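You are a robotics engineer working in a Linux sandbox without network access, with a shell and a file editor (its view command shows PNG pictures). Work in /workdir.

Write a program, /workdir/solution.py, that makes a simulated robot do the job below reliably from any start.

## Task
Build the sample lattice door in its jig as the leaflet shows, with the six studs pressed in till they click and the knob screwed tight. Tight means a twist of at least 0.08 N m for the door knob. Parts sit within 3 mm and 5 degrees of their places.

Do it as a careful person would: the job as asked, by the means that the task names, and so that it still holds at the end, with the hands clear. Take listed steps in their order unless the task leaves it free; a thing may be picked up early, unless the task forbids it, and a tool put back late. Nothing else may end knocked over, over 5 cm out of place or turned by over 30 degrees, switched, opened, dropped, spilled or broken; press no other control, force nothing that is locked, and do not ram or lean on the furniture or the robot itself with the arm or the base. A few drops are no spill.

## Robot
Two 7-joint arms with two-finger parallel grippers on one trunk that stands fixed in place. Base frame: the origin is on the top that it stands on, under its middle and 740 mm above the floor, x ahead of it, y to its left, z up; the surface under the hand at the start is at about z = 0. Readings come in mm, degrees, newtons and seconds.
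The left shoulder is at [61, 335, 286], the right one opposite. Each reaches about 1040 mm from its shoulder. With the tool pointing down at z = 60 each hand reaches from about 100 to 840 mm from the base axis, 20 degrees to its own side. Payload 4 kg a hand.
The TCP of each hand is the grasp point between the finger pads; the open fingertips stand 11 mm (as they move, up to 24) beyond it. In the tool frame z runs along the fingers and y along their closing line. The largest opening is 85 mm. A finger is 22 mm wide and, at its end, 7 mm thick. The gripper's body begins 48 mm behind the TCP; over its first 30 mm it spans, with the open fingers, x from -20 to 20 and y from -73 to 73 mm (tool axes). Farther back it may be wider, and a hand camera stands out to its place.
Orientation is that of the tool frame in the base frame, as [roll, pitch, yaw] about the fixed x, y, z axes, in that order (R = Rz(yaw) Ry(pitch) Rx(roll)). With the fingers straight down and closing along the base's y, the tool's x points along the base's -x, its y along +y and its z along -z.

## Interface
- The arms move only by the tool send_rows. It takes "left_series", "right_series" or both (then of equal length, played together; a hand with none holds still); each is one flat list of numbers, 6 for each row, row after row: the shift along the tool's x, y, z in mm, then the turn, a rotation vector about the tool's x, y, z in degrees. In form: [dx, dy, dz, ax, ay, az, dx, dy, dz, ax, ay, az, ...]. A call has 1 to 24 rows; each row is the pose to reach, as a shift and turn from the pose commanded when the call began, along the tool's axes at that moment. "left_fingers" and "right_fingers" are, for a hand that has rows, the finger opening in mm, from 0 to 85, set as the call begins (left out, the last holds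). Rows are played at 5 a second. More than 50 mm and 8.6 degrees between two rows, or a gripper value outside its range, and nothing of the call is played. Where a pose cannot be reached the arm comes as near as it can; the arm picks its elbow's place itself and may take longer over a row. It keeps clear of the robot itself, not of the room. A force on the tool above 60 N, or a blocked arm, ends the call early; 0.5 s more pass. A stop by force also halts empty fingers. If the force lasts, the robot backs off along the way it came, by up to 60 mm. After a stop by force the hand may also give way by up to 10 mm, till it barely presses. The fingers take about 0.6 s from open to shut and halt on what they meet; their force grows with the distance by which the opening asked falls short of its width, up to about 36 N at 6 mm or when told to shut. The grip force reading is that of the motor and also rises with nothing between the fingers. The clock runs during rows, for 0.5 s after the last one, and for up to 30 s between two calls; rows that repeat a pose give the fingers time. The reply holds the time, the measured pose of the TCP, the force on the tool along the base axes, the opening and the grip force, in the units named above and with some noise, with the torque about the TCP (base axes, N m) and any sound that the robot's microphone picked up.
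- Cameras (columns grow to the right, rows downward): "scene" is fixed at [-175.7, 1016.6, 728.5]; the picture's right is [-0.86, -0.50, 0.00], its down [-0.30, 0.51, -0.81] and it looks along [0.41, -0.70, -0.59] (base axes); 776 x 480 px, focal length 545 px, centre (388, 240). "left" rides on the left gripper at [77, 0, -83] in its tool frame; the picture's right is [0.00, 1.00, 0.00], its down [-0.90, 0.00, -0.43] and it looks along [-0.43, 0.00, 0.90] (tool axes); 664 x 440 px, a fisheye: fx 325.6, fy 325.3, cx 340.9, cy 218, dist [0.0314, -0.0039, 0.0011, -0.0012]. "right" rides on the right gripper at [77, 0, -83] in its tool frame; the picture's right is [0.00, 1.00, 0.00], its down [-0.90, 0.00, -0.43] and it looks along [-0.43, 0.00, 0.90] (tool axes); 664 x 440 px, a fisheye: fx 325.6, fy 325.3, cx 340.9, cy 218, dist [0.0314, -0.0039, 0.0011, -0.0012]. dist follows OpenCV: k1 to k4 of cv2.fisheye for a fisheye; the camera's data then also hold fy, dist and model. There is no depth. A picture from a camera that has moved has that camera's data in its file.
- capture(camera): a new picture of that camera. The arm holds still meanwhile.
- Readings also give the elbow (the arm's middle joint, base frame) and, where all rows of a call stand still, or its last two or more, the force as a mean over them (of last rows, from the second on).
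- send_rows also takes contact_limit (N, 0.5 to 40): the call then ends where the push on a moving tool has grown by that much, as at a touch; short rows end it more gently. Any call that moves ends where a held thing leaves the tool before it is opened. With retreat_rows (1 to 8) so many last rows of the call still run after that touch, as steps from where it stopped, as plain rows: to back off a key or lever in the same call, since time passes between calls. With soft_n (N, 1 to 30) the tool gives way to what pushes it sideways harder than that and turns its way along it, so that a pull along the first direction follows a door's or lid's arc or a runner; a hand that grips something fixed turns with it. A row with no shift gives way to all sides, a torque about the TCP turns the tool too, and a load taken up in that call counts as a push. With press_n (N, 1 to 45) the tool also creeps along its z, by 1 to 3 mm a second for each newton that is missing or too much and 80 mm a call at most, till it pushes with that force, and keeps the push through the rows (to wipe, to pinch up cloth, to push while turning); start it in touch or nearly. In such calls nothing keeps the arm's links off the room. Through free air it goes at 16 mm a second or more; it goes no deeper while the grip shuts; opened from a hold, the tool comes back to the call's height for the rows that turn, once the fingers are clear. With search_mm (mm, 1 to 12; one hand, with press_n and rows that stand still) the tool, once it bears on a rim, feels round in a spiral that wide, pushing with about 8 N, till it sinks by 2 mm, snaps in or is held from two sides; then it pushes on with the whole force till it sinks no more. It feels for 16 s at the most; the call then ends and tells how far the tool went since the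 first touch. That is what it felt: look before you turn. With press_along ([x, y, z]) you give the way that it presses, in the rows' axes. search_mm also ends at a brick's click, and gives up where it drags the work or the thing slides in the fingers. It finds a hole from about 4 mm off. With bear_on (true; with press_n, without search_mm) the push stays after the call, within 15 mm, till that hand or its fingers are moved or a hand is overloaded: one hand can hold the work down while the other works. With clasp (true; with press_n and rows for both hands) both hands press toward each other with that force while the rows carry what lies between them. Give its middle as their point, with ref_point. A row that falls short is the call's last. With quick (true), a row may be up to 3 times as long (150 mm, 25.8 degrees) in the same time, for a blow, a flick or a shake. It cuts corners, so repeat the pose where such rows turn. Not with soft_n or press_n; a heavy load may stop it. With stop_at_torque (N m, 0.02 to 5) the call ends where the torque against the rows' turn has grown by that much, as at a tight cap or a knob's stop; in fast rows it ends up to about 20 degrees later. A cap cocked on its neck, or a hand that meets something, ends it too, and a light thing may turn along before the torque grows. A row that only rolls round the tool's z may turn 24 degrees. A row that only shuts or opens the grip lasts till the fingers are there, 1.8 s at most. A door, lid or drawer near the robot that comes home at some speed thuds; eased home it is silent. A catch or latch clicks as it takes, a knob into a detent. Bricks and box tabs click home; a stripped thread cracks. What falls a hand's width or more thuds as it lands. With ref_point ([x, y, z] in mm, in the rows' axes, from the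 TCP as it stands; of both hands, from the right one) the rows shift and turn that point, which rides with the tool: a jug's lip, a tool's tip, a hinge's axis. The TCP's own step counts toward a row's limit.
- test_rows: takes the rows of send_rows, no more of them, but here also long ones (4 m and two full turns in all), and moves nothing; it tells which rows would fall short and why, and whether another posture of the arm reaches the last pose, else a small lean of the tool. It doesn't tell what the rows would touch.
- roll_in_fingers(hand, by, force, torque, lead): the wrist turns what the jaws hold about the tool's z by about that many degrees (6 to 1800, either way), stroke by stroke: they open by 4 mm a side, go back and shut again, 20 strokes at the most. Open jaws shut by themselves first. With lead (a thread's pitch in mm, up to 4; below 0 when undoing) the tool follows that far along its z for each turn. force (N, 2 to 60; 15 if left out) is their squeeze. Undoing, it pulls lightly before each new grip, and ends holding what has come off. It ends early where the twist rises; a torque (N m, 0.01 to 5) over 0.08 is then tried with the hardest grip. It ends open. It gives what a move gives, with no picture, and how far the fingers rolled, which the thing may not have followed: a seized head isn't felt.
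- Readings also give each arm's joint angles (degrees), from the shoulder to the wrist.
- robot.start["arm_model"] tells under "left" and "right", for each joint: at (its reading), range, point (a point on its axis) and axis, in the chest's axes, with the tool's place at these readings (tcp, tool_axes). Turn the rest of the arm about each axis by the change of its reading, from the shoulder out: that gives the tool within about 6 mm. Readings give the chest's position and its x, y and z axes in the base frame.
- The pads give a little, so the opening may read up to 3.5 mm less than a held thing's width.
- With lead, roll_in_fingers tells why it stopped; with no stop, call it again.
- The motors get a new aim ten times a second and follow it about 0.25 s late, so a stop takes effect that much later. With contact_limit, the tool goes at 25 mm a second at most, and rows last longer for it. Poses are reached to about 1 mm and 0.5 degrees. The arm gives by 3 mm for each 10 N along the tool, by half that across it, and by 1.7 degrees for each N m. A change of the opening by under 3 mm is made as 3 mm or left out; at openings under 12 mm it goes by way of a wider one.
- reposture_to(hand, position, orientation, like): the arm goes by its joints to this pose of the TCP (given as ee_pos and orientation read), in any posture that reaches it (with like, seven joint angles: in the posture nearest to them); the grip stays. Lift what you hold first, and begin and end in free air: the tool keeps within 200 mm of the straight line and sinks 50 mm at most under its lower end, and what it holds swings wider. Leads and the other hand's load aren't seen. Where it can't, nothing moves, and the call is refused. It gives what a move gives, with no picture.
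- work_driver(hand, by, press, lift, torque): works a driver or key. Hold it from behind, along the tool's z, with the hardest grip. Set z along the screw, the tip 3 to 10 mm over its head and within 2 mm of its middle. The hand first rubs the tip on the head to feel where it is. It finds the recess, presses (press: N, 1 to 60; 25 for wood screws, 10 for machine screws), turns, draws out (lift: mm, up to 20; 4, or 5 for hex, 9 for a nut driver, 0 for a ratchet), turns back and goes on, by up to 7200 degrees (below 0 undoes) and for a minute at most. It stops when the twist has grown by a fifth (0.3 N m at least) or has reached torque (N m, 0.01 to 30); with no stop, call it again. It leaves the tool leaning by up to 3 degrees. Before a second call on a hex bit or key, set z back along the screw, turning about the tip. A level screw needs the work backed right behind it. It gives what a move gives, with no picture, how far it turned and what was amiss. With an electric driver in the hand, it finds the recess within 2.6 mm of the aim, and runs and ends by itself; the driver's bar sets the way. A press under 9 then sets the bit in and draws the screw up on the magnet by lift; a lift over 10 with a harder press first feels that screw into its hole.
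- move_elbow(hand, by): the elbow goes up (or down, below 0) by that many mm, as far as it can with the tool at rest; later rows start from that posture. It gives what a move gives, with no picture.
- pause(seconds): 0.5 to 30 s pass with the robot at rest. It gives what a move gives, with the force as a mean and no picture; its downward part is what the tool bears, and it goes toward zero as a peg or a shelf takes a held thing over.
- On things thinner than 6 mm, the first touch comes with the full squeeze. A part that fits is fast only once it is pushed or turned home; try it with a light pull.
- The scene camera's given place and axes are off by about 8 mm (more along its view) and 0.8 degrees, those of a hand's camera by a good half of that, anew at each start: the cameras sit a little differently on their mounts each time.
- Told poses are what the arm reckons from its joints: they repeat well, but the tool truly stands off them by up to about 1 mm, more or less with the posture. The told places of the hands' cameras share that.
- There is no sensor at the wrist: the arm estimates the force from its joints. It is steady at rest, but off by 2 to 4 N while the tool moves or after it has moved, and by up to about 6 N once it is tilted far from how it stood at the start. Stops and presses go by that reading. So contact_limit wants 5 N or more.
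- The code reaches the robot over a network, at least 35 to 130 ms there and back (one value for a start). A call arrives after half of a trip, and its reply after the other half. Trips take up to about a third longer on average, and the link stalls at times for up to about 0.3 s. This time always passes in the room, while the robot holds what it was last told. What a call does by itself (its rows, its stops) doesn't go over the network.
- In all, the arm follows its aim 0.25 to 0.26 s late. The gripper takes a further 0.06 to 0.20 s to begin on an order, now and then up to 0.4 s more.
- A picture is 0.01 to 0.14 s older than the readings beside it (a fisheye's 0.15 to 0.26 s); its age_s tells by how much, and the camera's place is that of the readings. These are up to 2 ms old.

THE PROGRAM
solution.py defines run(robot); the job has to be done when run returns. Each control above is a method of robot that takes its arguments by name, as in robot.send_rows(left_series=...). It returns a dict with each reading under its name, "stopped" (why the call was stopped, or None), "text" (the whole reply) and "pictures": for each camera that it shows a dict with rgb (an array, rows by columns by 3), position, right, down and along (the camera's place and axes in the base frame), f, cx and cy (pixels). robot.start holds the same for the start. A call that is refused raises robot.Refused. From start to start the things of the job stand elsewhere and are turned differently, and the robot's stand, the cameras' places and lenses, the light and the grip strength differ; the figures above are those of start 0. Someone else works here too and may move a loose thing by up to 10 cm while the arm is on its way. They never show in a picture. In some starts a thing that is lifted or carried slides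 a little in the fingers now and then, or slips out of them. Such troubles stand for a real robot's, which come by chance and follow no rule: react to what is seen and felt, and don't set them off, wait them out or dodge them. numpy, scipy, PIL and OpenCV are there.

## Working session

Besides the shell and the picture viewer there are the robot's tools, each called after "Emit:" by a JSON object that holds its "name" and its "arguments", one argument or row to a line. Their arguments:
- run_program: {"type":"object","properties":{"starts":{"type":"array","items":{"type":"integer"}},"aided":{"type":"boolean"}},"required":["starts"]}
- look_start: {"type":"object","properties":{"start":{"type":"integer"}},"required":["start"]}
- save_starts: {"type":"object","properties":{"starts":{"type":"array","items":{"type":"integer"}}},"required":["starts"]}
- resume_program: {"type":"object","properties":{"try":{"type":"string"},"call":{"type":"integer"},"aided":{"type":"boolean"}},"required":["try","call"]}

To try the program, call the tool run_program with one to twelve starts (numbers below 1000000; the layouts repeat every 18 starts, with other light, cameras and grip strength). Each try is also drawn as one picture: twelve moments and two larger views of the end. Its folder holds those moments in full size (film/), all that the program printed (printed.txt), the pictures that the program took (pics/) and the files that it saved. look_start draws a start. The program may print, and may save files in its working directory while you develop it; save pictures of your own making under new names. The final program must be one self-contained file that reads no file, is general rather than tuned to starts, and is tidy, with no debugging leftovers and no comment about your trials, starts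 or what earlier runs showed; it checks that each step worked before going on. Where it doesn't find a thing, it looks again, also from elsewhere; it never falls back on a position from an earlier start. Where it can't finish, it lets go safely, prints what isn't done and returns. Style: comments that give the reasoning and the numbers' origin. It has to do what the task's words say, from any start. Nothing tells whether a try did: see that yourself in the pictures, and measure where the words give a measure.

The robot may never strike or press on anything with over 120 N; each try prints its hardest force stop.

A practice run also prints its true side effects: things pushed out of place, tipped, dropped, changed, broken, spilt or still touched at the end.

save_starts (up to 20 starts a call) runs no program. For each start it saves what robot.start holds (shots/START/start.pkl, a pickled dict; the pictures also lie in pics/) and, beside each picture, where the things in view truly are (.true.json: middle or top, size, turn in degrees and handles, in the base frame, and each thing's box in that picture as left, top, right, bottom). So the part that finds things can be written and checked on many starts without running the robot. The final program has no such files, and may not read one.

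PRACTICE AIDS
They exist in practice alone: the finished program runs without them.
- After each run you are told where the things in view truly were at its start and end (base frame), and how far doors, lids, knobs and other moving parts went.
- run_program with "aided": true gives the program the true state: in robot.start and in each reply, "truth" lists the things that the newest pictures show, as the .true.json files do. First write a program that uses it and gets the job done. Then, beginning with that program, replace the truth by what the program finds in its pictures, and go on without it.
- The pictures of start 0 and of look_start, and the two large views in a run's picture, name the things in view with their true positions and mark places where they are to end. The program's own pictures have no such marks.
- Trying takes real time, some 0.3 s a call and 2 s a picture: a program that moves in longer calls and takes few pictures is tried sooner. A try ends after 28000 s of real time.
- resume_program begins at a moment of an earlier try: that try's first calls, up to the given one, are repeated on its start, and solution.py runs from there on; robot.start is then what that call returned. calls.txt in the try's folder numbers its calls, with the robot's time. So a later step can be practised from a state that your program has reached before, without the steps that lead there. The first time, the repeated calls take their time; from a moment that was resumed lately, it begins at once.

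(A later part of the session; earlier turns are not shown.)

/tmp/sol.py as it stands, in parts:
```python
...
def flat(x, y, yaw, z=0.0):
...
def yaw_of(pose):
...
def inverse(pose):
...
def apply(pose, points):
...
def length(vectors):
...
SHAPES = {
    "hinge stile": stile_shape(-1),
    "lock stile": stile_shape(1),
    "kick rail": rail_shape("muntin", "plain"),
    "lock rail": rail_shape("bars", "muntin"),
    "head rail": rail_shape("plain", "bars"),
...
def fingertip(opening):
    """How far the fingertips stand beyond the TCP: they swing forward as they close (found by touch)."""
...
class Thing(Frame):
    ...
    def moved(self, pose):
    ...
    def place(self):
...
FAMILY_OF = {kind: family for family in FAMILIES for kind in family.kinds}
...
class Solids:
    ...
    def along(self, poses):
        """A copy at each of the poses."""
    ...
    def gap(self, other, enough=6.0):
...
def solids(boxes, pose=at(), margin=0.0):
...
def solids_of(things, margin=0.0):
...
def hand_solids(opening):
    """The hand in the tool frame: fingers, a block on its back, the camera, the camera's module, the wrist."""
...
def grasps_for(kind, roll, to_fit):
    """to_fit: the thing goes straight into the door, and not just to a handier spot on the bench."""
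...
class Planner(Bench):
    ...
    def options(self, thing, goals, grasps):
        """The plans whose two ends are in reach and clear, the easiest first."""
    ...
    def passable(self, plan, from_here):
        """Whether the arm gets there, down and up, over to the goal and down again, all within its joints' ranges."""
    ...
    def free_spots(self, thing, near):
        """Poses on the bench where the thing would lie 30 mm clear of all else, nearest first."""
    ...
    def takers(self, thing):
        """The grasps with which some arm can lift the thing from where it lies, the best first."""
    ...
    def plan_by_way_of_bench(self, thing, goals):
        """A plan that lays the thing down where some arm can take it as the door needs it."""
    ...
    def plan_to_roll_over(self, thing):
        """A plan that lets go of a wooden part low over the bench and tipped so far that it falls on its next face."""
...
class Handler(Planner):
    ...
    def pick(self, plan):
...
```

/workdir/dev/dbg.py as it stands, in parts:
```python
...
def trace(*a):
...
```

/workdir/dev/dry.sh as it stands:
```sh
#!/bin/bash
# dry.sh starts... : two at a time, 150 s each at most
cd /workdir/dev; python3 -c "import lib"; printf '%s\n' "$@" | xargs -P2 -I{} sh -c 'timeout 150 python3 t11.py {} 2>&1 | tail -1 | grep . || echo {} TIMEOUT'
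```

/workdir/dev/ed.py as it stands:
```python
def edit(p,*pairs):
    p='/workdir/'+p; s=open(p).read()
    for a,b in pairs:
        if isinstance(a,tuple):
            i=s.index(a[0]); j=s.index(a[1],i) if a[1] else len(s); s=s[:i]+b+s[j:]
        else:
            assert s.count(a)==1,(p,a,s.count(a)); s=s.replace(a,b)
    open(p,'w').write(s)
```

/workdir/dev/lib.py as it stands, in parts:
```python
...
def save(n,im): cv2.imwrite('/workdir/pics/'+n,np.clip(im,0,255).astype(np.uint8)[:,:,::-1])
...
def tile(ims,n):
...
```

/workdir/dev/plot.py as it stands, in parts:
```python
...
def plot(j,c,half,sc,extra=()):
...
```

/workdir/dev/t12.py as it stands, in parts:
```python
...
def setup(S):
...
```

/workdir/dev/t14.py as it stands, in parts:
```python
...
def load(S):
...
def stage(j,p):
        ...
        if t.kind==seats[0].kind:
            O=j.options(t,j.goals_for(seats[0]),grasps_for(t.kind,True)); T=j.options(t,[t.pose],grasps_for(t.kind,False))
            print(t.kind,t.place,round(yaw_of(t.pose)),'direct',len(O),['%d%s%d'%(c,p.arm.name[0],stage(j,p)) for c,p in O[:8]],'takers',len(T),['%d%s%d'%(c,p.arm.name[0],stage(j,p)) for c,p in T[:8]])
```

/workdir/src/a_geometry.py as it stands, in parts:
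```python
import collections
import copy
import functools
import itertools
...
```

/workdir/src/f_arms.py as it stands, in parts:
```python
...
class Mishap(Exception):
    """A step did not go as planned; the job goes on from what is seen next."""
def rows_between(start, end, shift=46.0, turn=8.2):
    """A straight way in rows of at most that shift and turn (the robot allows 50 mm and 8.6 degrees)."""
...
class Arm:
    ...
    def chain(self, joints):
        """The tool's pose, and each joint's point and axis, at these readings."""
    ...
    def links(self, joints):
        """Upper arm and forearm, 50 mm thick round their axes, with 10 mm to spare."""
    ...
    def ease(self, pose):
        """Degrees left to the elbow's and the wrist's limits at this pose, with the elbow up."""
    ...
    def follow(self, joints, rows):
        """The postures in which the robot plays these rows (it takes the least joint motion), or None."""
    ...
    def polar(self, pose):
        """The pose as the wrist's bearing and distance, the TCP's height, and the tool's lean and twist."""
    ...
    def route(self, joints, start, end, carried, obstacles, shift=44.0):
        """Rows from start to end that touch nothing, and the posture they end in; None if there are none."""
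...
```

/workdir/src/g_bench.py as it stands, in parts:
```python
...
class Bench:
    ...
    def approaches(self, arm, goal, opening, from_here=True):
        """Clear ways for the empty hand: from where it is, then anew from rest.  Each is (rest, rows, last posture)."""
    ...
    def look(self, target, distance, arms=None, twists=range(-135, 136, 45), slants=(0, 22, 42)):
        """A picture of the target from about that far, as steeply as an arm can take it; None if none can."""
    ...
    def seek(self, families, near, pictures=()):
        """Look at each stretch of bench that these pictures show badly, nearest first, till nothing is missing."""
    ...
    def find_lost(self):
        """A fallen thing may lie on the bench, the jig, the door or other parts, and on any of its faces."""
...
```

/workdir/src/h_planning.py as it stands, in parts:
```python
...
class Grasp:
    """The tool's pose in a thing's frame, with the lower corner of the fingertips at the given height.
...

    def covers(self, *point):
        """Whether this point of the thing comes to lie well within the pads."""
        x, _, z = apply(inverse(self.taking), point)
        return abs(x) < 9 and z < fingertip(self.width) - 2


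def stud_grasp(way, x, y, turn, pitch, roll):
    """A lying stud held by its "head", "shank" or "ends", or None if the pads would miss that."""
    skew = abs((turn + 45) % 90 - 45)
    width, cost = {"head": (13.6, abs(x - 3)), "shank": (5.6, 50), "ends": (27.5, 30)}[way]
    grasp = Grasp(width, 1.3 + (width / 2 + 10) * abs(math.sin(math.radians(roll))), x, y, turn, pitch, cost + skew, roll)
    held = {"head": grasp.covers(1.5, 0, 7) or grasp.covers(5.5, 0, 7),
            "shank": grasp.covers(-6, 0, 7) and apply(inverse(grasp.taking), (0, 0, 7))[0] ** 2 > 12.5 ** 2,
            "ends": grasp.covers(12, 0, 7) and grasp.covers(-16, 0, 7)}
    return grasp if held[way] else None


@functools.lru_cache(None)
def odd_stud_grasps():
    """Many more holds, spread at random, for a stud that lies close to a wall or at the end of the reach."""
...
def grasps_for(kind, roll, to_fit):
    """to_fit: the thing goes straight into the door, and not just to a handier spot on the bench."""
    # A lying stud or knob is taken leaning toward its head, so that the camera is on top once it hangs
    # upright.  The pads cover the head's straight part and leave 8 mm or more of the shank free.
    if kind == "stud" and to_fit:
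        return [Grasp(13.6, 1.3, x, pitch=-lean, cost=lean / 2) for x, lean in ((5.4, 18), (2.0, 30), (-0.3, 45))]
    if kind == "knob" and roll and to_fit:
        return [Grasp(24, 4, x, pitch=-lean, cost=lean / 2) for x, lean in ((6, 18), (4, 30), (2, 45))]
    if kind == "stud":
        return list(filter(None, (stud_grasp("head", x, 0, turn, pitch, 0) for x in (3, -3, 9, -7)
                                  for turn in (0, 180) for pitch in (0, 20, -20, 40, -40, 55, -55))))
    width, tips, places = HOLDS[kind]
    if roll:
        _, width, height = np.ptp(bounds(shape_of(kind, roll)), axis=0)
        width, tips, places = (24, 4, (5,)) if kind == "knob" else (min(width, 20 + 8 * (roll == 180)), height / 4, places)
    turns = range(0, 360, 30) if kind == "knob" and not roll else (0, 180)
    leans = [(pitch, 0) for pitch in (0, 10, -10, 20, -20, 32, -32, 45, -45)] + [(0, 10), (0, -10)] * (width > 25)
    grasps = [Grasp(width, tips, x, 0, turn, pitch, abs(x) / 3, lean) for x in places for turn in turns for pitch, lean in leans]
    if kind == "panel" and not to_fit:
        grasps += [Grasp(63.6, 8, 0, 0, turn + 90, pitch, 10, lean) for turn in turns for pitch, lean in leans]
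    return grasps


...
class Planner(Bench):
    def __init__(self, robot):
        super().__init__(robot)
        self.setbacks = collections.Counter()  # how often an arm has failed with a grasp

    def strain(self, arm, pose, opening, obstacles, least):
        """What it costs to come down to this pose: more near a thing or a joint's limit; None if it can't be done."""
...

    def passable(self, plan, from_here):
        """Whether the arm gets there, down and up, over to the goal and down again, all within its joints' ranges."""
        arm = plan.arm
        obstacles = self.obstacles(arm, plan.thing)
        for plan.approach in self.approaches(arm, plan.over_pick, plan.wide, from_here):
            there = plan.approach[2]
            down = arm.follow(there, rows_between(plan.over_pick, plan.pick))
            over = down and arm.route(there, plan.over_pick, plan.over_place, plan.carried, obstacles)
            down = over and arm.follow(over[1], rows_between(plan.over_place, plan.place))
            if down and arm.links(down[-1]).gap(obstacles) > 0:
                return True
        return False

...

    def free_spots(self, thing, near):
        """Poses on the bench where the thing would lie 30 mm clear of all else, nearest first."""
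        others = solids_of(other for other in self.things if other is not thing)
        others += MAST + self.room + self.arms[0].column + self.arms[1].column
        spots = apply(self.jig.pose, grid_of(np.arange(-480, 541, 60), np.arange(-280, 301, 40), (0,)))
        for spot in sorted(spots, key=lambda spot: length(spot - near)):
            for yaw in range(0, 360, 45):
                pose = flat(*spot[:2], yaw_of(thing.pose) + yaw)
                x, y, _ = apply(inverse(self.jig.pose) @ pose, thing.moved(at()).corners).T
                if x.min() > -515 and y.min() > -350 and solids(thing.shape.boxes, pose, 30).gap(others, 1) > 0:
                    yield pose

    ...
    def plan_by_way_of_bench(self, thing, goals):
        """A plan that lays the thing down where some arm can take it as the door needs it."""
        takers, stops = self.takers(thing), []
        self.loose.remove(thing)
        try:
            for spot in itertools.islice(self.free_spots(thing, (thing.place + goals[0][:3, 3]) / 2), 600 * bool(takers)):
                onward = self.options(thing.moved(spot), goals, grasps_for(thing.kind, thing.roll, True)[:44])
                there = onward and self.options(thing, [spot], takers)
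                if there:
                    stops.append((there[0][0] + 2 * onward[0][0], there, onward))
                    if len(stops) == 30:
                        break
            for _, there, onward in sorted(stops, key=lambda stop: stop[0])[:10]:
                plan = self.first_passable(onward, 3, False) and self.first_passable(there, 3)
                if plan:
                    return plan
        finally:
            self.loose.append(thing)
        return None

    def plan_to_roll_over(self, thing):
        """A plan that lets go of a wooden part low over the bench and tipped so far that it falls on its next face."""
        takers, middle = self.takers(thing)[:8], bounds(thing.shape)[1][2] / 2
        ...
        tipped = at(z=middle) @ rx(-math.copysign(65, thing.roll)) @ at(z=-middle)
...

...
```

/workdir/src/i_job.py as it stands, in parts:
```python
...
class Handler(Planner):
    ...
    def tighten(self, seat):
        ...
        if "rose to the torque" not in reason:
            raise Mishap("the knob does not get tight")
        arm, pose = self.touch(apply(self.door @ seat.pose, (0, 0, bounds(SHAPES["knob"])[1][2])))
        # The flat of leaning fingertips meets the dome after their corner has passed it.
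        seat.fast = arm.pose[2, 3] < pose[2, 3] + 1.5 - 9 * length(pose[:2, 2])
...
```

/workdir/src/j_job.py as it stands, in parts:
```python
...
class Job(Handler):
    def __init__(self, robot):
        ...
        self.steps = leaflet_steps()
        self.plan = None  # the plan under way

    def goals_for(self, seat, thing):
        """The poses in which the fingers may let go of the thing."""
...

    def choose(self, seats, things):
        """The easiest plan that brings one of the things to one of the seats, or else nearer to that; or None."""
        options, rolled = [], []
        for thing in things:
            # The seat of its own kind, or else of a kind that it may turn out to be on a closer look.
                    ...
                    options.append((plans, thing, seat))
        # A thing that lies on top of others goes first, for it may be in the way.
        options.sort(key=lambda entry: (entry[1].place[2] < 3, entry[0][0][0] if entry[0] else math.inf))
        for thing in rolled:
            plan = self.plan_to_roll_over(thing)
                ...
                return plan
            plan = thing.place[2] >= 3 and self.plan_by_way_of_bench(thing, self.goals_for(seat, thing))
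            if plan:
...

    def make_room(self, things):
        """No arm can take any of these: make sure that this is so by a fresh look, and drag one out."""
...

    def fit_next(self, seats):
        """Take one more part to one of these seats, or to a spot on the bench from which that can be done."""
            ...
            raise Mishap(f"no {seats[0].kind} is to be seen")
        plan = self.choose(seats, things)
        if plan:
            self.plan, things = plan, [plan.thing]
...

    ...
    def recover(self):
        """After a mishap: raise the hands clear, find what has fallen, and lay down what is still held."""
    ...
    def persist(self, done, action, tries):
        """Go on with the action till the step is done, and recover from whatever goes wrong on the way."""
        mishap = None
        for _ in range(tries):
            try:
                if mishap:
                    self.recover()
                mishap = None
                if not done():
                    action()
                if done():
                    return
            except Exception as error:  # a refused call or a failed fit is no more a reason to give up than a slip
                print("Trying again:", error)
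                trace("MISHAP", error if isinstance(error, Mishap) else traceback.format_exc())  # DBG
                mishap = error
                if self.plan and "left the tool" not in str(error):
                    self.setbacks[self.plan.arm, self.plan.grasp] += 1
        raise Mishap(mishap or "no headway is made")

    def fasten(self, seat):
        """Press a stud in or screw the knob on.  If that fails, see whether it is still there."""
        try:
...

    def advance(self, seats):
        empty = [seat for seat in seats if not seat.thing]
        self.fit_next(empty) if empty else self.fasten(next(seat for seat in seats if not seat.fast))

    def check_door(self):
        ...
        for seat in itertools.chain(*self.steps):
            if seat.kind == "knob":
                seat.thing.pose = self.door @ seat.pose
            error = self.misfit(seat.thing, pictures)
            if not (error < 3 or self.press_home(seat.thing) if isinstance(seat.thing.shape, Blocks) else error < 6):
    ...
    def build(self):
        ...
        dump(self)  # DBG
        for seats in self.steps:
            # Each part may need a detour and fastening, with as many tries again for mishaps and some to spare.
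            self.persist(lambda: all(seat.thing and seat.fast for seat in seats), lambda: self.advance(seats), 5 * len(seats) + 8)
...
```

```bash
cd /workdir/dev; tail -4 /tmp/bash_jobs.1000/d58ba5ea5b85/stdout | cut -c1-330; 
python3 - <<'E'
from ed import edit
edit('dev/t14.py',("j.goals_for(seats[0]),grasps_for(t.kind,True)); T=j.options(t,[t.pose],grasps_for(t.kind,False))","j.goals_for(seats[0],t),grasps_for(t.kind,0,True)); T=j.options(t,[t.pose],j.takers(t))"))
edit('src/i_job.py',('''            raise Mishap("the knob does not get tight")
''','''            raise Mishap("the knob does not get tight")
        seat.thing.pose = self.door @ seat.pose
'''))
edit('src/j_job.py',('''            if seat.kind == "knob":
                seat.thing.pose = self.door @ seat.pose
''',''))
E
python3 t14.py 0 5 6 13
```

```text
15 618 s 54 cpu 7 rep lo:l0/20 hi:l0/0 ki:l0/0 lo:l0/0 he:l0/10 st:l5/18 st:l2/30 st:l5/18 st:l5/18 st*:l2/20 st:l5/18 st*:l-2/0 st:l5/18 Pl0 Pl0 Pl0 Pl0 Pl6 Pr0 mu:l0/0 pa:l0/0 pa:l18/0 lo:l0/10 lo:l0/20 sh:l0/10 sh:l0/20 sh:r0/0 kn:r0/20 Kl4 FAIL PLAN knob right seat [ 340.  -105.8    0.2] [ 7.3  4.2 41.9] 10.0
14 655 s 107 cpu 8 rep hi:l0/45 lo:l0/0 lo:l0/10 ki:l0/20 he:l0/10 st:l5/18 st:l5/18 st:r5/18 st*:l2/20 st:l5/18 st*:l2/20 st:l2/30 st*:l-2/18 st:l5/18 Pl0 Pl0 Pl0 Pl0 Pl0 Pl0 mu:l0/0 pa:r0/0 pa:r0/10 lo:r0/0 lo:r21/0 sh:r0/10 sh:r0/20 sh:l0/0 kn:l0/10 Kl0 FAIL PLAN knob left seat [ 223.5 -398.7    0.1] [-3.7  2.1 41.1] 5.0
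17 539 s 52 cpu 6 rep hi:l0/0 lo:l-85/0 he:l0/10 lo:l0/10 ki:l0/20 st:l5/18 st:l5/18 st:l5/18 st:l5/18 st:l0/45 st*:l-2/0 st:l5/18 Pl0 Pl0 Pl0 Pl0 Pl0 Pl0 mu:l0/32 pa:r0/0 pa:r0/45 lo:r0/20 lo:r0/0 sh:r0/10 sh:r0/10 sh:r0/20 kn:r0/10 Kl0 FAIL PLAN knob right seat [  82.6 -587.1    0. ] [ 3.7  2.1 41.1] 5.0
16 664 s 127 cpu 7 rep hi:l0/0 lo:l0/0 he:l0/10 lo:l0/10 ki:l0/0 st:l5/18 st*:r2/14 st:r2/30 st*:r9/0 st:r5/18 st*:l3/0 st:l5/18 st*:l3/0 st:l2/30 st*:l-7/16 st:l5/18 Pl0 Pl0 Pl0 Pl0 Pl0 Pl0 mu*:l-42/45 mu:l0/20 pa:l0/10 pa:r0/10 lo:r0/0 lo:r0/10 sh:r0/10 sh:r0/20 sh:r0/20 kn:r0/10 Kr0 FAIL PLAN knob right seat [ 262.  -495.5   
== 0 [324.6 120.6  -0. ] [array([-70.,  18.,   0.,  97.,   0.,  65., 105.]), array([ 13.,  66., -71.,  80.,  60.,  64.,  14.])]
stud [436.3 176.    0.2] 55 direct 0 [] takers 0 []
== 5 [224.7 620.6   0. ] [array([  -1.,  -42., -113.,  132.,  -26.,   47.,  -35.]), array([ 0., 18.,  0., 97.,  0., 65.,  0.])]
short bar [ 21.1 127.1   0.1] -28 direct 2 ['61l2', '65l2'] takers 38 ['34r0', '34r0', '37l4', '38r0', '39r0', '39r0', '41r0', '41l4']
== 6 [274.4 270.5  -0.1] [array([  50.,   40.,   38.,  136.,   -7.,   41., -135.]), array([-70.,  18.,   0.,  97.,   0.,  65., 110.])]
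stud [155.8 410.    0.1] -9 direct 0 [] takers 0 []
== 13 [324.7 220.2  -0.1] [array([-47.,  38., -30., 105.,  14.,  34.,  42.]), array([ -70.,   18.,    0.,   97.,    0.,   65., -110.])]
stud [629.1 503.1  -0. ] -117 direct 0 [] takers 4 ['5l4', '12l4', '16l4', '29l4']
stud [562.7 458.5   0.1] -31 direct 0 [] takers 2 ['46l0', '57l1']
```

```bash
cd /workdir/dev; cat > t24.py <<'E'
from plot import *
save('p.png',tile([plot(load(S)[0],c,h,450/2/h) for S,c,h in ((0,(436,176),60),(6,(156,410),110),(13,(600,480),130),(5,(21,127),200))],2))
E
python3 t24.py
```

```text
(no output)
```

View /workdir/pics/p.png

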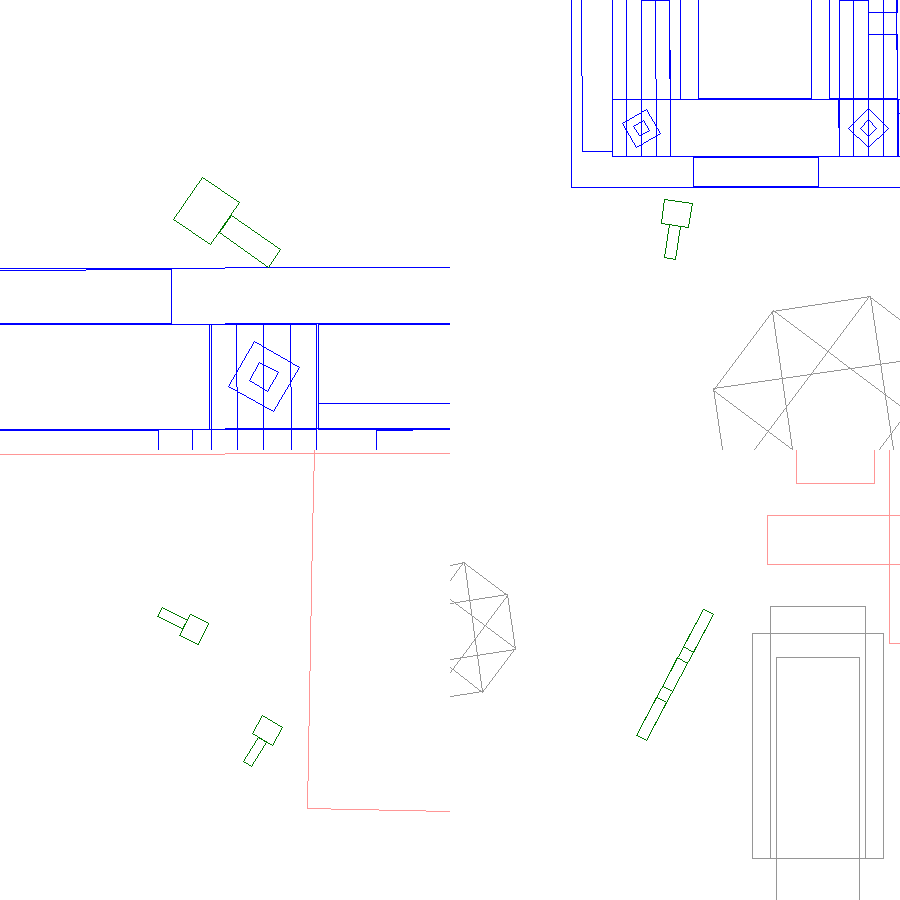

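```bash
cd /workdir/dev; cat > t25.py <<'E'
from t14 import *
for S in (13,5):
    j,seats=load(S)
    for thing in [t for t in j.loose if t.kind==seats[0].kind]:
        goals=j.goals_for(seats[0],thing); takers=j.takers(thing); stops=[]; j.loose.remove(thing); n=on=0
        for spot in itertools.islice(j.free_spots(thing,(thing.place+goals[0][:3,3])/2),600):
            onward=j.options(thing.moved(spot),goals,grasps_for(thing.kind,0,True)[:44]); n+=1; on+=bool(onward)
            there=onward and j.options(thing,[spot],takers)
            if there:
                stops.append((there[0][0]+2*onward[0][0],there,onward))
                if len(stops)==30: break
        print(S,thing.place,n,on,len(stops))
        for c,there,onward in sorted(stops,key=lambda s:s[0])[:12]:
            print('  ',round(c),there[0][1].goal[:2,3],round(yaw_of(there[0][1].goal)),[p.arm.name[0]+str(stage(j,p)) for _,p in there[:3]],[p.arm.name[0]+str(int(j.passable(p,False))) for _,p in onward[:3]])
        j.loose.append(thing)
j,seats=load(6); t=[t for t in j.loose if t.kind=='stud'][0]
for name,F in (('no studs',[f for f in j.fitted if f.kind!='stud']),('nothing',[])):
    j.fitted=F; print(name,['%d%s%d'%(c,p.arm.name[0],stage(j,p)) for c,p in j.options(t,[t.pose],j.takers(t))[:8]],len(j.options(t,j.goals_for(seats[0],t),grasps_for('stud',0,True))))
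E
time python3 t25.py
```

```text
13 [629.1 503.1  -0. ] 59 43 30
   80 [564.6 520.3] -117 ['l4', 'l4', 'l4'] ['l1']
   84 [524.5 580.3] -72 ['l4', 'l4', 'l4'] ['l1']
   85 [564.6 520.3] 153 ['l4', 'l4', 'l4'] ['l0', 'l0', 'l0']
   86 [604.6 520.3] 153 ['l4', 'l4', 'l4'] ['l0', 'l0', 'l0']
   86 [524.6 520.3] 108 ['l4', 'l4', 'l4'] ['l0', 'l0', 'l0']
   86 [524.5 580.3] 153 ['l4', 'l4', 'l4'] ['l0', 'l0', 'l0']
   87 [524.6 520.3] 18 ['l4', 'l4', 'l4'] ['l1']
   87 [524.5 580.3] -27 ['l4', 'l4', 'l4'] ['l1']
   88 [524.5 580.3] 108 ['l4', 'l4', 'l4'] ['l0', 'l0', 'l0']
   88 [524.5 580.3] 18 ['l4', 'l4', 'l4'] ['l1']
   88 [524.6 520.3] 153 ['l4', 'l4', 'l4'] ['l0', 'l0', 'l0']
   89 [524.6 520.3] -117 ['l4', 'l4', 'l4'] ['l1', 'l0', 'l0']
13 [562.7 458.5   0.1] 82 57 30
   124 [324.6 520.2] -31 ['l0', 'l1'] ['l1', 'l1', 'l1']
   124 [324.5 580.2] -31 ['l0', 'l1'] ['l1', 'l1', 'l1']
   125 [284.6 520.2] -31 ['l0', 'l1'] ['l1', 'l1', 'l1']
   126 [524.5 580.3] -31 ['l1'] ['l1']
   126 [524.6 520.3] 14 ['l1'] ['l1']
   127 [244.6 520.2] -31 ['l0', 'l1'] ['l1', 'l1', 'l1']
   128 [524.6 520.3] 59 ['l1'] ['l1', 'l0', 'l0']
   129 [364.6 460.2] -76 ['l0', 'l1'] ['l1', 'l1', 'l1']
   132 [364.6 520.2] -76 ['l0', 'l1'] ['l1']
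   132 [324.5 580.2] 104 ['l0', 'l1'] ['l0', 'l0', 'l0']
   133 [364.5 580.2] -76 ['l0', 'l1'] ['l1', 'l1', 'l1']
   135 [364.6 520.2] 104 ['l1'] ['l0', 'l0', 'l0']
5 [ 21.1 127.1   0.1] 39 33 30
   89 [224.8 260.6] -28 ['r0', 'r0', 'r0'] ['l1', 'l1', 'l1']
   100 [224.8 260.6] 17 ['r0', 'r0', 'r0'] ['l1', 'l1', 'l1']
   104 [224.8 260.6] 152 ['l2', 'r0', 'r0'] ['l1', 'l1', 'l1']
   106 [224.8 320.6] -28 ['r0', 'r0', 'r0'] ['l1', 'l1', 'l1']
   107 [224.8 260.6] -163 ['l2', 'r0', 'r0'] ['l1', 'l1', 'l1']
   109 [224.8 320.6] -163 ['l2', 'r0', 'l2'] ['l1', 'l1', 'l1']
   109 [224.8 260.6] -73 ['r0', 'r0', 'r0'] ['l1', 'l1', 'l1']
   110 [224.8 320.6] 17 ['r0', 'r0', 'r0'] ['l1', 'l1', 'l1']
   112 [224.8 320.6] 152 ['l2', 'r0', 'r0'] ['l1', 'l1', 'l1']
   116 [224.8 260.6] 107 ['l2', 'r0', 'r0'] ['l1', 'l1', 'l1']
   128 [144.8 200.5] 17 ['r0', 'r0', 'r0'] ['l1', 'l1', 'l1']
   131 [184.8 260.6] -163 ['l2', 'r0', 'r0'] ['l1', 'l1', 'l0']
no studs ['73l4'] 0
nothing ['33l4', '44l4', '49l4', '52l4'] 0
real	1m1.392s
user	1m0.100s
sys	0m0.251s
```

```bash
cd /workdir/dev; python3 - <<'E'
from ed import edit
edit('src/h_planning.py',
(('def stud_grasp(','@functools.lru_cache(None)\ndef grasps_for'),'''def stud_grasp(way, shift, turn, pitch=0.0, roll=0.0):
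    """A lying stud held by its "head", "shank" or "ends", that far off the pads' middle; None if that can't hold."""
    skew = abs((turn + 45) % 90 - 45)
    # The head is so nearly a ball that it may be taken well askew.
    width, middle, cost = {"head": (13.6 + skew / 16, 4, abs(shift)), "shank": (5.6, -14, 50), "ends": (27.5, -2.1, 30)}[way]
    x, y, _ = apply(flat(middle, 0, turn), (shift, 0, 0))
    grasp = Grasp(width, 1.3 + (width / 2 + 10) * abs(math.sin(math.radians(roll))), x, y, turn, pitch, cost + skew, roll)
    points = {"head": [(4, 0, 7)], "shank": [(-7, 0, 7)], "ends": [(12, 0, 7), (-16, 0, 7)]}[way]
    clear = hand_solids(round(width + 6)).along(grasp.taking).gap(solids(SHAPES["stud"].boxes)) > 0.8
    return grasp if clear and all(grasp.covers(*point) for point in points) else None


@functools.lru_cache(None)
def odd_stud_grasps():
    """Many more holds, spread at random, for a stud that lies close to a wall or at the end of the reach."""
    random, grasps = np.random.default_rng(0), []
    for count in range(3000):
        skew, pitch, roll, shift = random.uniform(-1, 1, 4) * (1, 50, 10, 1) * (1, *random.integers(0, 2, 2), 1)
        turn = 180 * random.integers(2)
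        grasps.append(stud_grasp("head", 12 * shift, turn + 44 * skew, pitch, roll))
        if count % 3 == 0:
            grasps += [stud_grasp("ends", 8 * shift, turn + 90 + 20 * skew, pitch / 2),
                       stud_grasp("shank", 2 * shift, turn + 8 * skew, pitch / 4)]
    return [grasp for grasp in grasps if grasp]


'''),
('''stud_grasp("head", x, 0, turn, pitch, 0) for x in (3, -3, 9, -7)
''','''stud_grasp("head", shift, turn, pitch) for shift in (0, -6, 6, -10, 10)
'''),
('''        self.setbacks = collections.Counter()  # how often an arm has failed with a grasp
''','''        self.setbacks = collections.Counter()  # how often an arm has failed with a grasp
        self.ways = {}  # the approaches that have been worked out since anything last moved
'''),
(('    def passable(','    def free_spots('),'''    def ways_to(self, plan, from_here):
        """The approaches after which the arm also gets down to the thing."""
        arm = plan.arm
        key = arm, plan.pick.tobytes(), from_here
        if key not in self.ways:
            self.ways[key] = [approach for approach in self.approaches(arm, plan.over_pick, plan.wide, from_here)
                              if arm.follow(approach[2], rows_between(plan.over_pick, plan.pick))]
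        return self.ways[key]

    def passable(self, plan, from_here):
        """Whether the arm gets there, down and up, over to the goal and down again, all within its joints' ranges."""
        arm = plan.arm
        obstacles = self.obstacles(arm, plan.thing)
        for plan.approach in self.ways_to(plan, from_here):
            over = arm.route(plan.approach[2], plan.over_pick, plan.over_place, plan.carried, obstacles)
            down = over and arm.follow(over[1], rows_between(plan.over_place, plan.place))
            if down and arm.links(down[-1]).gap(obstacles) > 0:
                return True
        return False

    def first_passable(self, options, tries=16, from_here=True):
        within_reach = (plan for _, plan in options[:6 * tries] if self.ways_to(plan, from_here))
        return next((plan for plan in itertools.islice(within_reach, tries) if self.passable(plan, from_here)), None)

'''),
(('        takers, stops = self.takers(thing), []','    def plan_to_roll_over'),'''        takers = self.takers(thing)
        spots = self.free_spots(thing, (thing.place + goals[0][:3, 3]) / 2)
        self.loose.remove(thing)
        try:
            # The nearest few dozen spots and headings first, the easiest of them foremost; then farther ones.
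            for _ in range(12 * bool(takers)):
                stops = []
                for spot in itertools.islice(spots, 48):
                    onward = self.options(thing.moved(spot), goals, grasps_for(thing.kind, thing.roll, True)[:44])
                    there = onward and self.options(thing, [spot], takers)
                    if there:
                        stops.append((there[0][0] + 2 * onward[0][0], there, onward))
                for _, there, onward in sorted(stops, key=lambda stop: stop[0])[:8]:
                    plan = self.first_passable(onward, 3, False) and self.first_passable(there, 4)
                    if plan:
                        return plan
        finally:
            self.loose.append(thing)
        return None

'''))
edit('src/j_job.py',
('''        options, rolled = [], []
''','''        options, rolled, self.ways = [], [], {}
'''),
(('        # A thing that lies on top of others goes first','        for thing in rolled:'),'''        options.sort(key=lambda entry: (not self.pressing(entry[1]), entry[0][0][0] if entry[0] else math.inf))
'''),
("plan = thing.place[2] >= 3 and self.plan_by_way_of_bench","plan = self.pressing(thing) and self.plan_by_way_of_bench"),
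('''    def choose(self''','''    def pressing(self, thing):
        """A thing that lies on others may be in their way, and one beside the jig gets harder to take as the door grows."""
        return thing.place[2] >= 3 or solids_of([thing]).gap(solids_of([self.jig]), 20) < 20

    def choose(self'''))
E
cat > t26.py <<'E'
from t14 import *
t=time.time(); G=odd_stud_grasps(); print(len(G),collections.Counter(round(g.width/8) for g in G),time.time()-t,len(grasps_for('stud',0,False)))
for S in (0,6):
  j,seats=load(S); t=[t for t in j.loose if t.kind=='stud'][0]
  for name,F in (('all',j.fitted),('no studs',[f for f in j.fitted if f.kind!='stud']),('nothing',[])):
    j.fitted=F; t0=time.time(); O=j.options(t,[t.pose],j.takers(t)); print(S,name,len(O),['%d%s%d'%(c,p.arm.name[0],stage(j,p)) for c,p in O[:8]],time.time()-t0)
E
python3 t26.py
```

```text
2387 Counter({2: 925, 1: 783, 3: 679}) 1.6193933486938477 30
0 all 54 ['45r4', '47r4', '47r4', '48r4', '48r4', '49r4', '50r4', '51r4'] 5.9689552783966064
0 no studs 54 ['45r4', '47r4', '47r4', '48r4', '48r4', '49r4', '50r4', '51r4'] 4.107364892959595
0 nothing 59 ['45r4', '47r4', '47r4', '48r4', '48r4', '49r4', '50r4', '51r4'] 3.8468551635742188
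6 all 0 [] 1.2343533039093018
6 no studs 0 [] 1.3457143306732178
6 nothing 2 ['35l4', '52l4'] 0.1088106632232666
```

```bash
cd /workdir/dev; python3 - <<'E'
from ed import edit
edit('src/j_job.py',
(('    def pressing(self','    def make_room('),'''    def direct_options(self, seat, thing):
        return self.options(thing, self.goals_for(seat, thing), grasps_for(thing.kind, thing.roll, True))

    def choose(self, seats, things):
        """The easiest plan that brings one of the things to one of the seats, or else nearer to that; or None."""
        self.ways, choices = {}, []
        for thing in things:
            # The seat of its own kind, or else of a kind that it may turn out to be on a closer look.
            seat = min(seats, key=lambda seat: seat.kind != thing.kind)
            thing.kind = seat.kind
            if thing.roll and isinstance(thing.shape, Blocks):
                plan = self.plan_to_roll_over(thing)
                if plan:
                    return plan
            else:
                choices.append((self.direct_options(seat, thing) if seat in self.due else [], thing, seat))
        # A thing that lies on top of others goes first, for it may be in the way.
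        for group in ([choice for choice in choices if (choice[1].place[2] < 3) == low] for low in (False, True)):
            for options, _, seat in sorted(group, key=lambda choice: choice[0][0][0] if choice[0] else math.inf):
                plan = self.first_passable(options)
                if plan:
                    plan.seat = seat
                    return plan
            for _, thing, seat in group:
                plan = self.plan_by_way_of_bench(thing, self.goals_for(seat, thing))
                if plan:
                    return plan
        return None

'''),
('''        self.plan = None  # the plan under way
''','''        self.due = []  # the seats of the step under way
        self.plan = None  # the plan under way
'''),
(('    def fit_next(self','        plan = self.choose(seats, things)\n        if plan:'),'''    def parts_for(self, seats):
        family = FAMILY_OF[seats[0].kind]
        if not any(thing.kind in family.kinds for thing in self.loose):
            self.find_lost() if self.lost else self.seek([family], self.plan.pick[:3, 3] if self.plan else self.jig.place)
        things = [thing for thing in self.loose if thing.kind in family.kinds]
        if not things:
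            raise Mishap(f"no {seats[0].kind} is to be seen")
        return things

    def fit_next(self, seats, things):
        """Take one of the things to one of the seats, or to a spot on the bench from which that can be done."""
'''),
('''        self.fit_next(empty) if empty else self.fasten(next(seat for seat in seats if not seat.fast))
''','''        if empty:
            self.fit_next(empty, self.parts_for(empty))
        else:
            self.fasten(next(seat for seat in seats if not seat.fast))

    def clear_jig(self):
        """Studs that lie awkwardly beside the jig are moved first, while the frame is not yet in the hand's way."""
        seats = [seat for seat in itertools.chain(*self.steps) if seat.kind == "stud"]

        def awkward():
            return [thing for thing in self.loose if thing.kind == "stud"
                    and solids_of([thing]).gap(solids_of([self.jig]), 20) < 20 and not self.direct_options(seats[0], thing)]

        with contextlib.suppress(Mishap):
            self.persist(lambda: not awkward(), lambda: self.fit_next(seats, awkward()), len(awkward()) + 2)
'''),
('''        for seats in self.steps:
            # Each''','''        self.clear_jig()
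        for seats in self.steps:
            self.due = seats
            # Each'''),
(('        mishap = None\n        for _ in range(tries)','    def fasten('),'''        for _ in range(tries):
            try:
                if self.mishap:
                    self.recover()
                self.mishap = None
                if not done():
                    action()
                if done():
                    return
            except Exception as error:  # a refused call or a failed fit is no more a reason to give up than a slip
                print("Trying again:", error)
                trace("MISHAP", error if isinstance(error, Mishap) else traceback.format_exc())  # DBG
                self.mishap = error
                if self.plan and "left the tool" not in str(error):
                    self.setbacks[self.plan.arm, self.plan.grasp] += 1
        raise Mishap(self.mishap or "no headway is made")

'''),
('''        self.plan = None  # the plan under way
''','''        self.plan = None  # the plan under way
        self.mishap = None  # what went wrong last, till the hands have recovered from it
'''))
edit('src/a_geometry.py',('import copy\n','import contextlib\nimport copy\n'))
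E
sed -i 's/timeout 150/timeout 280/' dry.sh; time ./dry.sh 6 5 0 13 | cut -c1-420
```

```text
5 332 s 39 cpu 2 rep st*:l10/0 hi:l0/0 lo:l0/0 ki:l0/0 lo:l0/0 he:l0/10 st:l5/18 st*:l9/20 st:l2/30 st*:l9/20 st:l5/18 st*:l4/0 st:l5/18 st*:l-2/0 st:l5/18 FAIL no arm can take a stud to its place
6 623 s 59 cpu 7 rep st*:l-3/3 st*:l-5/40 hi:l0/10 lo:l0/32 he:l0/10 ki:l0/10 lo:l0/10 st:l5/18 st:l5/18 st:l5/18 st:l5/18 st:l0/45 st*:l-1/11 st:l5/18 Pl0 Pl0 Pl0 Pl12 Pr0 Pr0 mu:l0/20 pa:l0/20 pa:l0/32 lo:l0/10 lo:l0/10 sh:l0/10 sh:l0/10 sh:l0/20 kn:r0/0 FAIL PLAN knob right seat [ 446.1 -195.4    0.2] [-0.   0.  39.6] 0.0
13 650 s 65 cpu 5 rep lo:r0/0 hi:l0/0 he:l0/10 lo:l0/10 ki:l0/10 st:l5/18 st:l5/18 st:l5/18 st*:l4/0 st:l5/18 st*:l4/19 st:l5/18 st*:l4/0 st:l5/18 Pl0 Pl0 Pl0 Pr6 Pr0 Pr0 mu:l0/32 pa:l0/0 pa:l0/20 lo:l0/0 lo:l0/10 sh:l0/0 sh:l0/0 sh:l0/10 kn:l0/10 Kr0 Pr0
0 719 s 85 cpu 11 rep st*:r11/0 st*:r-2/0 lo:r0/0 hi:l0/0 he:l0/10 lo:l-20/0 ki:r38/0 st:l5/18 st:l5/18 st:l5/18 st:r2/30 st:r5/18 st*:l9/40 st:r5/18 Pr0 Pr0 Pr0 Pr0 Pr0 Pr0 mu:l0/20 pa:l0/0 pa:r0/45 lo:r0/0 lo:r0/0 sh:r0/0 sh:r0/10 sh:l41/20 kn:l0/0 Kr0 Pr0
real	2m6.683s
user	3m54.138s
sys	0m0.563s
```

```bash
cd /workdir; ls runs | tr '\n' ' '; for r in runs/015*; do echo $r; grep -n "rolled\|stroke" $r/log.txt | sed 's/  */ /g' | cut -c1-420; grep -B1 -m1 "rolled\|stroke" $r/log.txt | head -1| sed 's/  */ /g' | cut -c1-200; done; cd dev; python3 t14.py 5
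```

```text
002_start16 003_start16 004_start16 005_start16 006_start16 007_start0 007_start15 007_start17 007_start5 008_start16 009_start16 010_start16 011_start16 012_start0 012_start1 012_start10 012_start13 012_start15 012_start16 012_start17 012_start5 012_start8 013_start11 013_start12 013_start14 013_start2 013_start3 013_start4 013_start5 013_start6 013_start7 013_start9 014_start10 014_start16 014_start2 014_start3 014_start7 015_start15 015_start2 015_start3 015_start7 runs/015_start15
220: 210.9 MANUAL strokes 0 17
 210.9 . l [255.1 433.6 75.9] d [-2.8 11.7 -0.1] 91.6 F [-1.5 -1. -1.3] w 24.4 M [0.18, -0.31, -0.06] g 35.6 {'stop_at': 0.12} [-78 42 -55 129 30 47 118] ['stopped in row 5 (left hand): the torque gre
runs/015_start2
225: 252.9 . r [251.8 225.9 71.2] d [ 0.3 -0.3 -2.2] 179.8 F [-0.2 -0.2 -0.2] w 37.2 M [-0.11, -0.04, 0.06] g 0.1 [ 68 51 -6 72 5 58 -66] ['fingers rolled: 720.0', 'strokes: 5']
228: 312.7 . r [251.8 225.7 69.2] d [ 0. -0.2 -2. ] 0.4 F [0. 0.7 0.2] w 35.9 M [-0.14, 0.11, -0.16] g 0.1 [ 70 51 -1 72 0 57 -64] ['fingers rolled: 720.0', 'strokes: 6']
231: 380.2 . r [252.4 225.8 67.4] d [ 0.6 0.1 -1.8] 63.3 F [ 1. -0.4 -0.4] w 35.9 M [0.11, 0.05, -0.01] g 0.0 [ 63 53 -15 70 13 60 -9] ['fingers rolled: 687.0', 'strokes: 7', 'stopped: the twist at the wrist rose to the torque asked for']
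 203.5 . r [251. 226.7 73.7] d [-0.5 0.5 0.3] 0.3 F [0.1 0.1 0.5] w 34.0 M [0.07, -0.06, 0.0] g 0.0 [ 45 67 -64 70 58 76 82] 
runs/015_start3
runs/015_start7
242: 207.4 MANUAL strokes 0 23
 207.4 . r [251.5 125.9 73.6] d [ 0.3 -0.6 0.2] 144.0 F [0. 0.1 0.1] w 24.7 M [0.01, 0.0, 0.16] g 17.8 {'stop_at': 0.12} [ 31 65 -73 93 65 73 132] ['stopped in row 4 (right hand): the torque grew by t
== 5 [224.7 620.6   0. ] [array([-67.,  35.,  29., 109., -44.,  42.,  95.]), array([ 0., 18.,  0., 97.,  0., 65.,  0.])]
stud [193.8 819.6  -0. ] 160 direct 0 [] takers 0 []
```

```bash
cd /workdir/dev; python3 - <<'E'
from ed import edit
edit('src/h_planning.py',
(('    def covers(self','def stud_grasp'),'''    def covers(self, along, within=9):
        """Whether this point of a lying stud's axis comes to lie between the pads, that near to their middle."""
        x, _, z = apply(inverse(self.taking), (along, 0, 7))
        return abs(x) < within and z < fingertip(self.width) - 2


'''),
(('    width, middle, cost = {"head"','@functools.lru_cache(None)\ndef odd'),'''    width, middle, cost = {"head": (13.6 + skew / 16, 4, 0), "shank": (5.6, -14, 50), "ends": (27, -2.1, 30)}[way]
    x, y, _ = apply(flat(middle, 0, turn), (shift, 0, 0))
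    tips = 1.3 + (width / 2 + 10) * abs(math.sin(math.radians(roll)))
    grasp = Grasp(width, tips, x, y, turn, pitch, cost + skew + abs(shift), roll)
    holds = {"head": grasp.covers(4), "shank": grasp.covers(-7), "ends": grasp.covers(11) and grasp.covers(-15, 12.5)}[way]
    clear = hand_solids(round(width + 6)).along(grasp.taking).gap(solids(SHAPES["stud"].boxes)) > 0.8
    return grasp if holds and clear else None


'''),
('stud_grasp("ends", 8 * shift, turn + 90 + 20 * skew, pitch / 2)','stud_grasp("ends", 10 * shift, turn + 90 + 28 * skew, pitch / 2)'),
('''        if count % 3 == 0:
            grasps += [stud_grasp("ends"''','''        if count % 2:
            grasps += [stud_grasp("ends"'''))
E
cat > t27.py <<'E'
from t12 import *
rng=np.random.default_rng(1)
for S in map(int,sys.argv[1:]):
    j=setup(S); seat=j.steps[2][0]
    for t in list(j.loose):
        g=solids_of([t]).gap(solids_of([j.jig]),25)
        if t.kind=='stud' and g<20 and not j.direct_options(seat,t):
            P=t.pose; res=[]
            for k in range(5):
                t.pose=P@flat(*(rng.normal(size=3)*(.8,.8,3)*(k>0))); j.ways={}
                O=j.options(t,[t.pose],j.takers(t)); ok=[c for c,p in O[:8] if j.ways_to(p,False)]
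                res.append('%d/%d@%d'%(len(ok),len(O),ok[0] if ok else -1))
            t.pose=P; print(S,t.place,'gap %.1f'%g,*res,flush=True)
E
python3 -c "import lib"; time (printf '%s\n' 0 1 2 3 4 5 6 7 8 9 10 11 12 13 14 15 16 17 | xargs -P2 -n3 python3 t27.py)
```

```text
0 [436.3 176.    0.2] gap 0.2 8/59@53 8/39@60 8/59@57 8/59@55 8/59@53
4 [445.7 161.5  -0.2] gap 8.4 8/60@41 8/60@40 8/60@40 8/60@40 8/60@45
5 [109.3 669.7   0.1] gap 0.7 6/6@33 6/6@34 4/4@48 6/6@36 6/6@36
5 [193.8 819.6  -0. ] gap 1.0 8/30@59 8/30@54 8/30@54 8/30@59 8/30@56
0 [260.7 319.4   0.2] gap 1.4 0/30@-1 0/30@-1 0/30@-1 1/30@65 0/30@-1
1 [444.4 249.4   0.2] gap 5.9 8/10@19 6/6@23 8/10@19 8/10@19 8/10@19
6 [391.3 378.6   0.1] gap 5.1 8/30@63 8/30@63 8/30@63 8/30@63 8/30@58
6 [155.8 410.    0.1] gap 5.7 2/2@43 4/4@41 4/4@40 4/4@42 4/4@41
1 [366.8 520.1   0.1] gap 1.1 8/30@68 8/30@65 8/30@63 8/30@74 8/30@69
2 [444.3 390.9  -0.1] gap 3.0 8/13@12 8/8@12 8/8@12 8/9@12 8/12@12
10 [209.5 646.4   0.3] gap 0.1 8/30@43 8/30@40 8/30@41 8/30@42 8/30@42
7 [285.5 325.8   0.2] gap 1.9 3/30@53 3/30@49 1/30@54 1/30@58 2/30@56
10 [434.4 707.2   0.3] gap 4.0 8/30@24 8/30@26 8/30@26 8/30@32 8/30@26
15 [247.8 622.    0.1] gap 2.8 8/30@55 8/30@54 8/30@54 8/30@54 8/30@58
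16 [443.6 151.1   0. ] gap 2.4 8/14@17 8/14@19 8/14@14 8/14@22 8/14@17
11 [257.8 424.4   0. ] gap 3.3 7/9@85 7/11@80 5/5@80 5/5@84 5/6@81
16 [304.9 223.1  -0. ] gap -0.5 8/24@53 6/7@62 7/21@55 8/24@52 7/23@53
17 [368.7  67.4   0. ] gap 1.1 4/60@54 2/60@55 4/60@54 4/60@51 6/60@54
real	3m10.216s
user	5m17.282s
sys	0m1.017s
```

```bash
cd /workdir/dev; cat > t28.py <<'E'
from t12 import *
for S,pl in ((0,(260,319)),(7,(285,325)),(17,(368,67))):
    j=setup(S); t=min(j.loose,key=lambda t:length(t.place[:2]-pl))
    O=j.options(t,[t.pose],j.takers(t)); print(S,len(O))
    for c,p in O[:6]:
        arm=p.arm; goal=p.over_pick; out=[]
        for last in (-130,-65,0,65,130):
            rest=np.r_[arm.rest[:6],last]; t0=time.time(); r=arm.route(rest,arm.chain(rest)[0],goal,hand_solids(85),j.obstacles(arm)); out.append((r[1].round().astype(int).tolist() if r else None))
        print('  ',round(c),arm.name,arm.polar(goal).round(),'ease',round(arm.ease(p.pick)),'clear',hand_solids(85).along(goal).gap(j.obstacles(arm)+arm.column).round(1),bool(j.ways_to(p,False)),out)
print(arm.limits.tolist())
E
python3 t28.py | cut -c1-260
```

```text
0 30
   57 right [  73.  686.   81.    0.    0. -166.] ease 30 clear 6.0 False [None, None, None, None, [80, 65, 24, 40, -22, 78, -157]]
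   58 right [  73.  687.   81.    0.    0. -166.] ease 29 clear 6.0 False [None, None, None, None, [80, 66, 24, 39, -22, 78, -158]]
   58 right [  73.  687.   81.    0.    0. -165.] ease 29 clear 6.0 False [None, None, None, None, [80, 66, 24, 39, -22, 78, -157]]
   59 right [  73.  686.   81.    0.    0. -163.] ease 30 clear 6.0 False [None, None, None, [75, 65, 6, 39, -5, 76, -160], [80, 65, 23, 40, -22, 78, -154]]
   59 right [  73.  687.   81.    0.    0. -164.] ease 29 clear 6.0 False [None, None, None, [75, 65, 6, 39, -6, 77, -162], [80, 66, 24, 39, -22, 78, -155]]
   60 right [  73.  685.   81.    0.    0. -162.] ease 30 clear 6.0 False [None, None, None, [75, 65, 6, 39, -5, 76, -160], [80, 65, 23, 40, -22, 78, -153]]
7 30
   54 right [  71.  687.   82.    0.   -2. -179.] ease 29 clear 6.0 True [[56, 78, -76, 37, 72, 89, 160], [57, 76, -69, 37, 66, 87, 161], [57, 74, -61, 37, 58, 84, 162], [58, 74, -59, 37, 56, 84, 163], None]
   54 right [  71.  700.   81.   -0.   -0. -174.] ease 23 clear 6.0 False [None, None, None, None, None]
   55 right [ 71. 699.  81.  -0.  -0. 174.] ease 24 clear 6.0 True [[59, 79, -75, 31, 71, 92, 157], [59, 77, -68, 31, 65, 90, 158], [60, 75, -59, 31, 56, 88, 159], [61, 74, -50, 31, 47, 86, 161], [62, 72, -42, 31, 40, 84, 163]]
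   55 right [  71.  700.   81.   -0.   -0. -173.] ease 23 clear 6.0 False [None, None, None, None, None]
   55 right [ 71. 700.  81.  -0.  -0. 179.] ease 23 clear 6.0 False [[59, 79, -75, 30, 72, 92, 161], [59, 78, -69, 30, 65, 90, 162], None, None, None]
   56 right [  71.  701.   81.   -0.   -0. -174.] ease 23 clear 6.0 False [None, None, None, None, None]
17 60
   54 left [-40. 406.  81.   1.   1. 130.] ease 13 clear 6.0 True [[19, 36, -30, 111, 28, 41, -156], [27, 33, -18, 112, 17, 38, -146], [36, 32, -5, 112, 6, 37, -135], [46, 32, 8, 113, -6, 37, -124], [55, 32, 22, 113, -17, 38, -113]]
   55 left [-39. 401.  81.   0.  -0. 128.] ease 12 clear 6.0 True [[18, 35, -31, 112, 28, 40, -154], [26, 33, -18, 113, 16, 37, -144], [35, 31, -6, 113, 5, 36, -133], [44, 31, 7, 113, -6, 36, -122], [54, 32, 21, 114, -18, 37, -111]]
   55 right [  53.  511.   81.   -0.   -0. -144.] ease 26 clear 6.0 False [None, [43, 43, -16, 90, 14, 49, -156], [51, 41, -2, 91, 2, 48, -146], [59, 41, 11, 91, -10, 48, -136], [68, 43, 25, 92, -22, 51, -126]]
   56 right [  53.  512.   81.   -0.   -0. -145.] ease 26 clear 6.0 False [None, [43, 43, -16, 90, 14, 49, -156], [51, 42, -2, 91, 2, 48, -147], [59, 42, 11, 91, -10, 48, -137], [68, 43, 25, 91, -22, 51, -127]]
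   56 left [-39. 401.  81.   0.  -0. 130.] ease 12 clear 6.0 True [[18, 35, -30, 112, 27, 40, -156], [26, 33, -18, 113, 16, 37, -145], [35, 31, -5, 113, 5, 36, -134], [45, 31, 8, 113, -7, 36, -123], [54, 32, 21, 114, -18, 37, -112]]
   56 left [-39. 402.  81.   0.   0. 131.] ease 12 clear 6.0 True [[18, 35, -30, 112, 27, 40, -156], [27, 33, -18, 112, 16, 37, -146], [36, 31, -5, 113, 5, 36, -135], [45, 31, 8, 113, -7, 36, -124], [54, 32, 21, 114, -18, 38, -113]]
[[-175.0, 175.0], [-126.0, 126.0], [-175.0, 175.0], [2.0, 145.0], [-175.0, 175.0], [6.0, 117.0], [-175.0, 175.0]]
```

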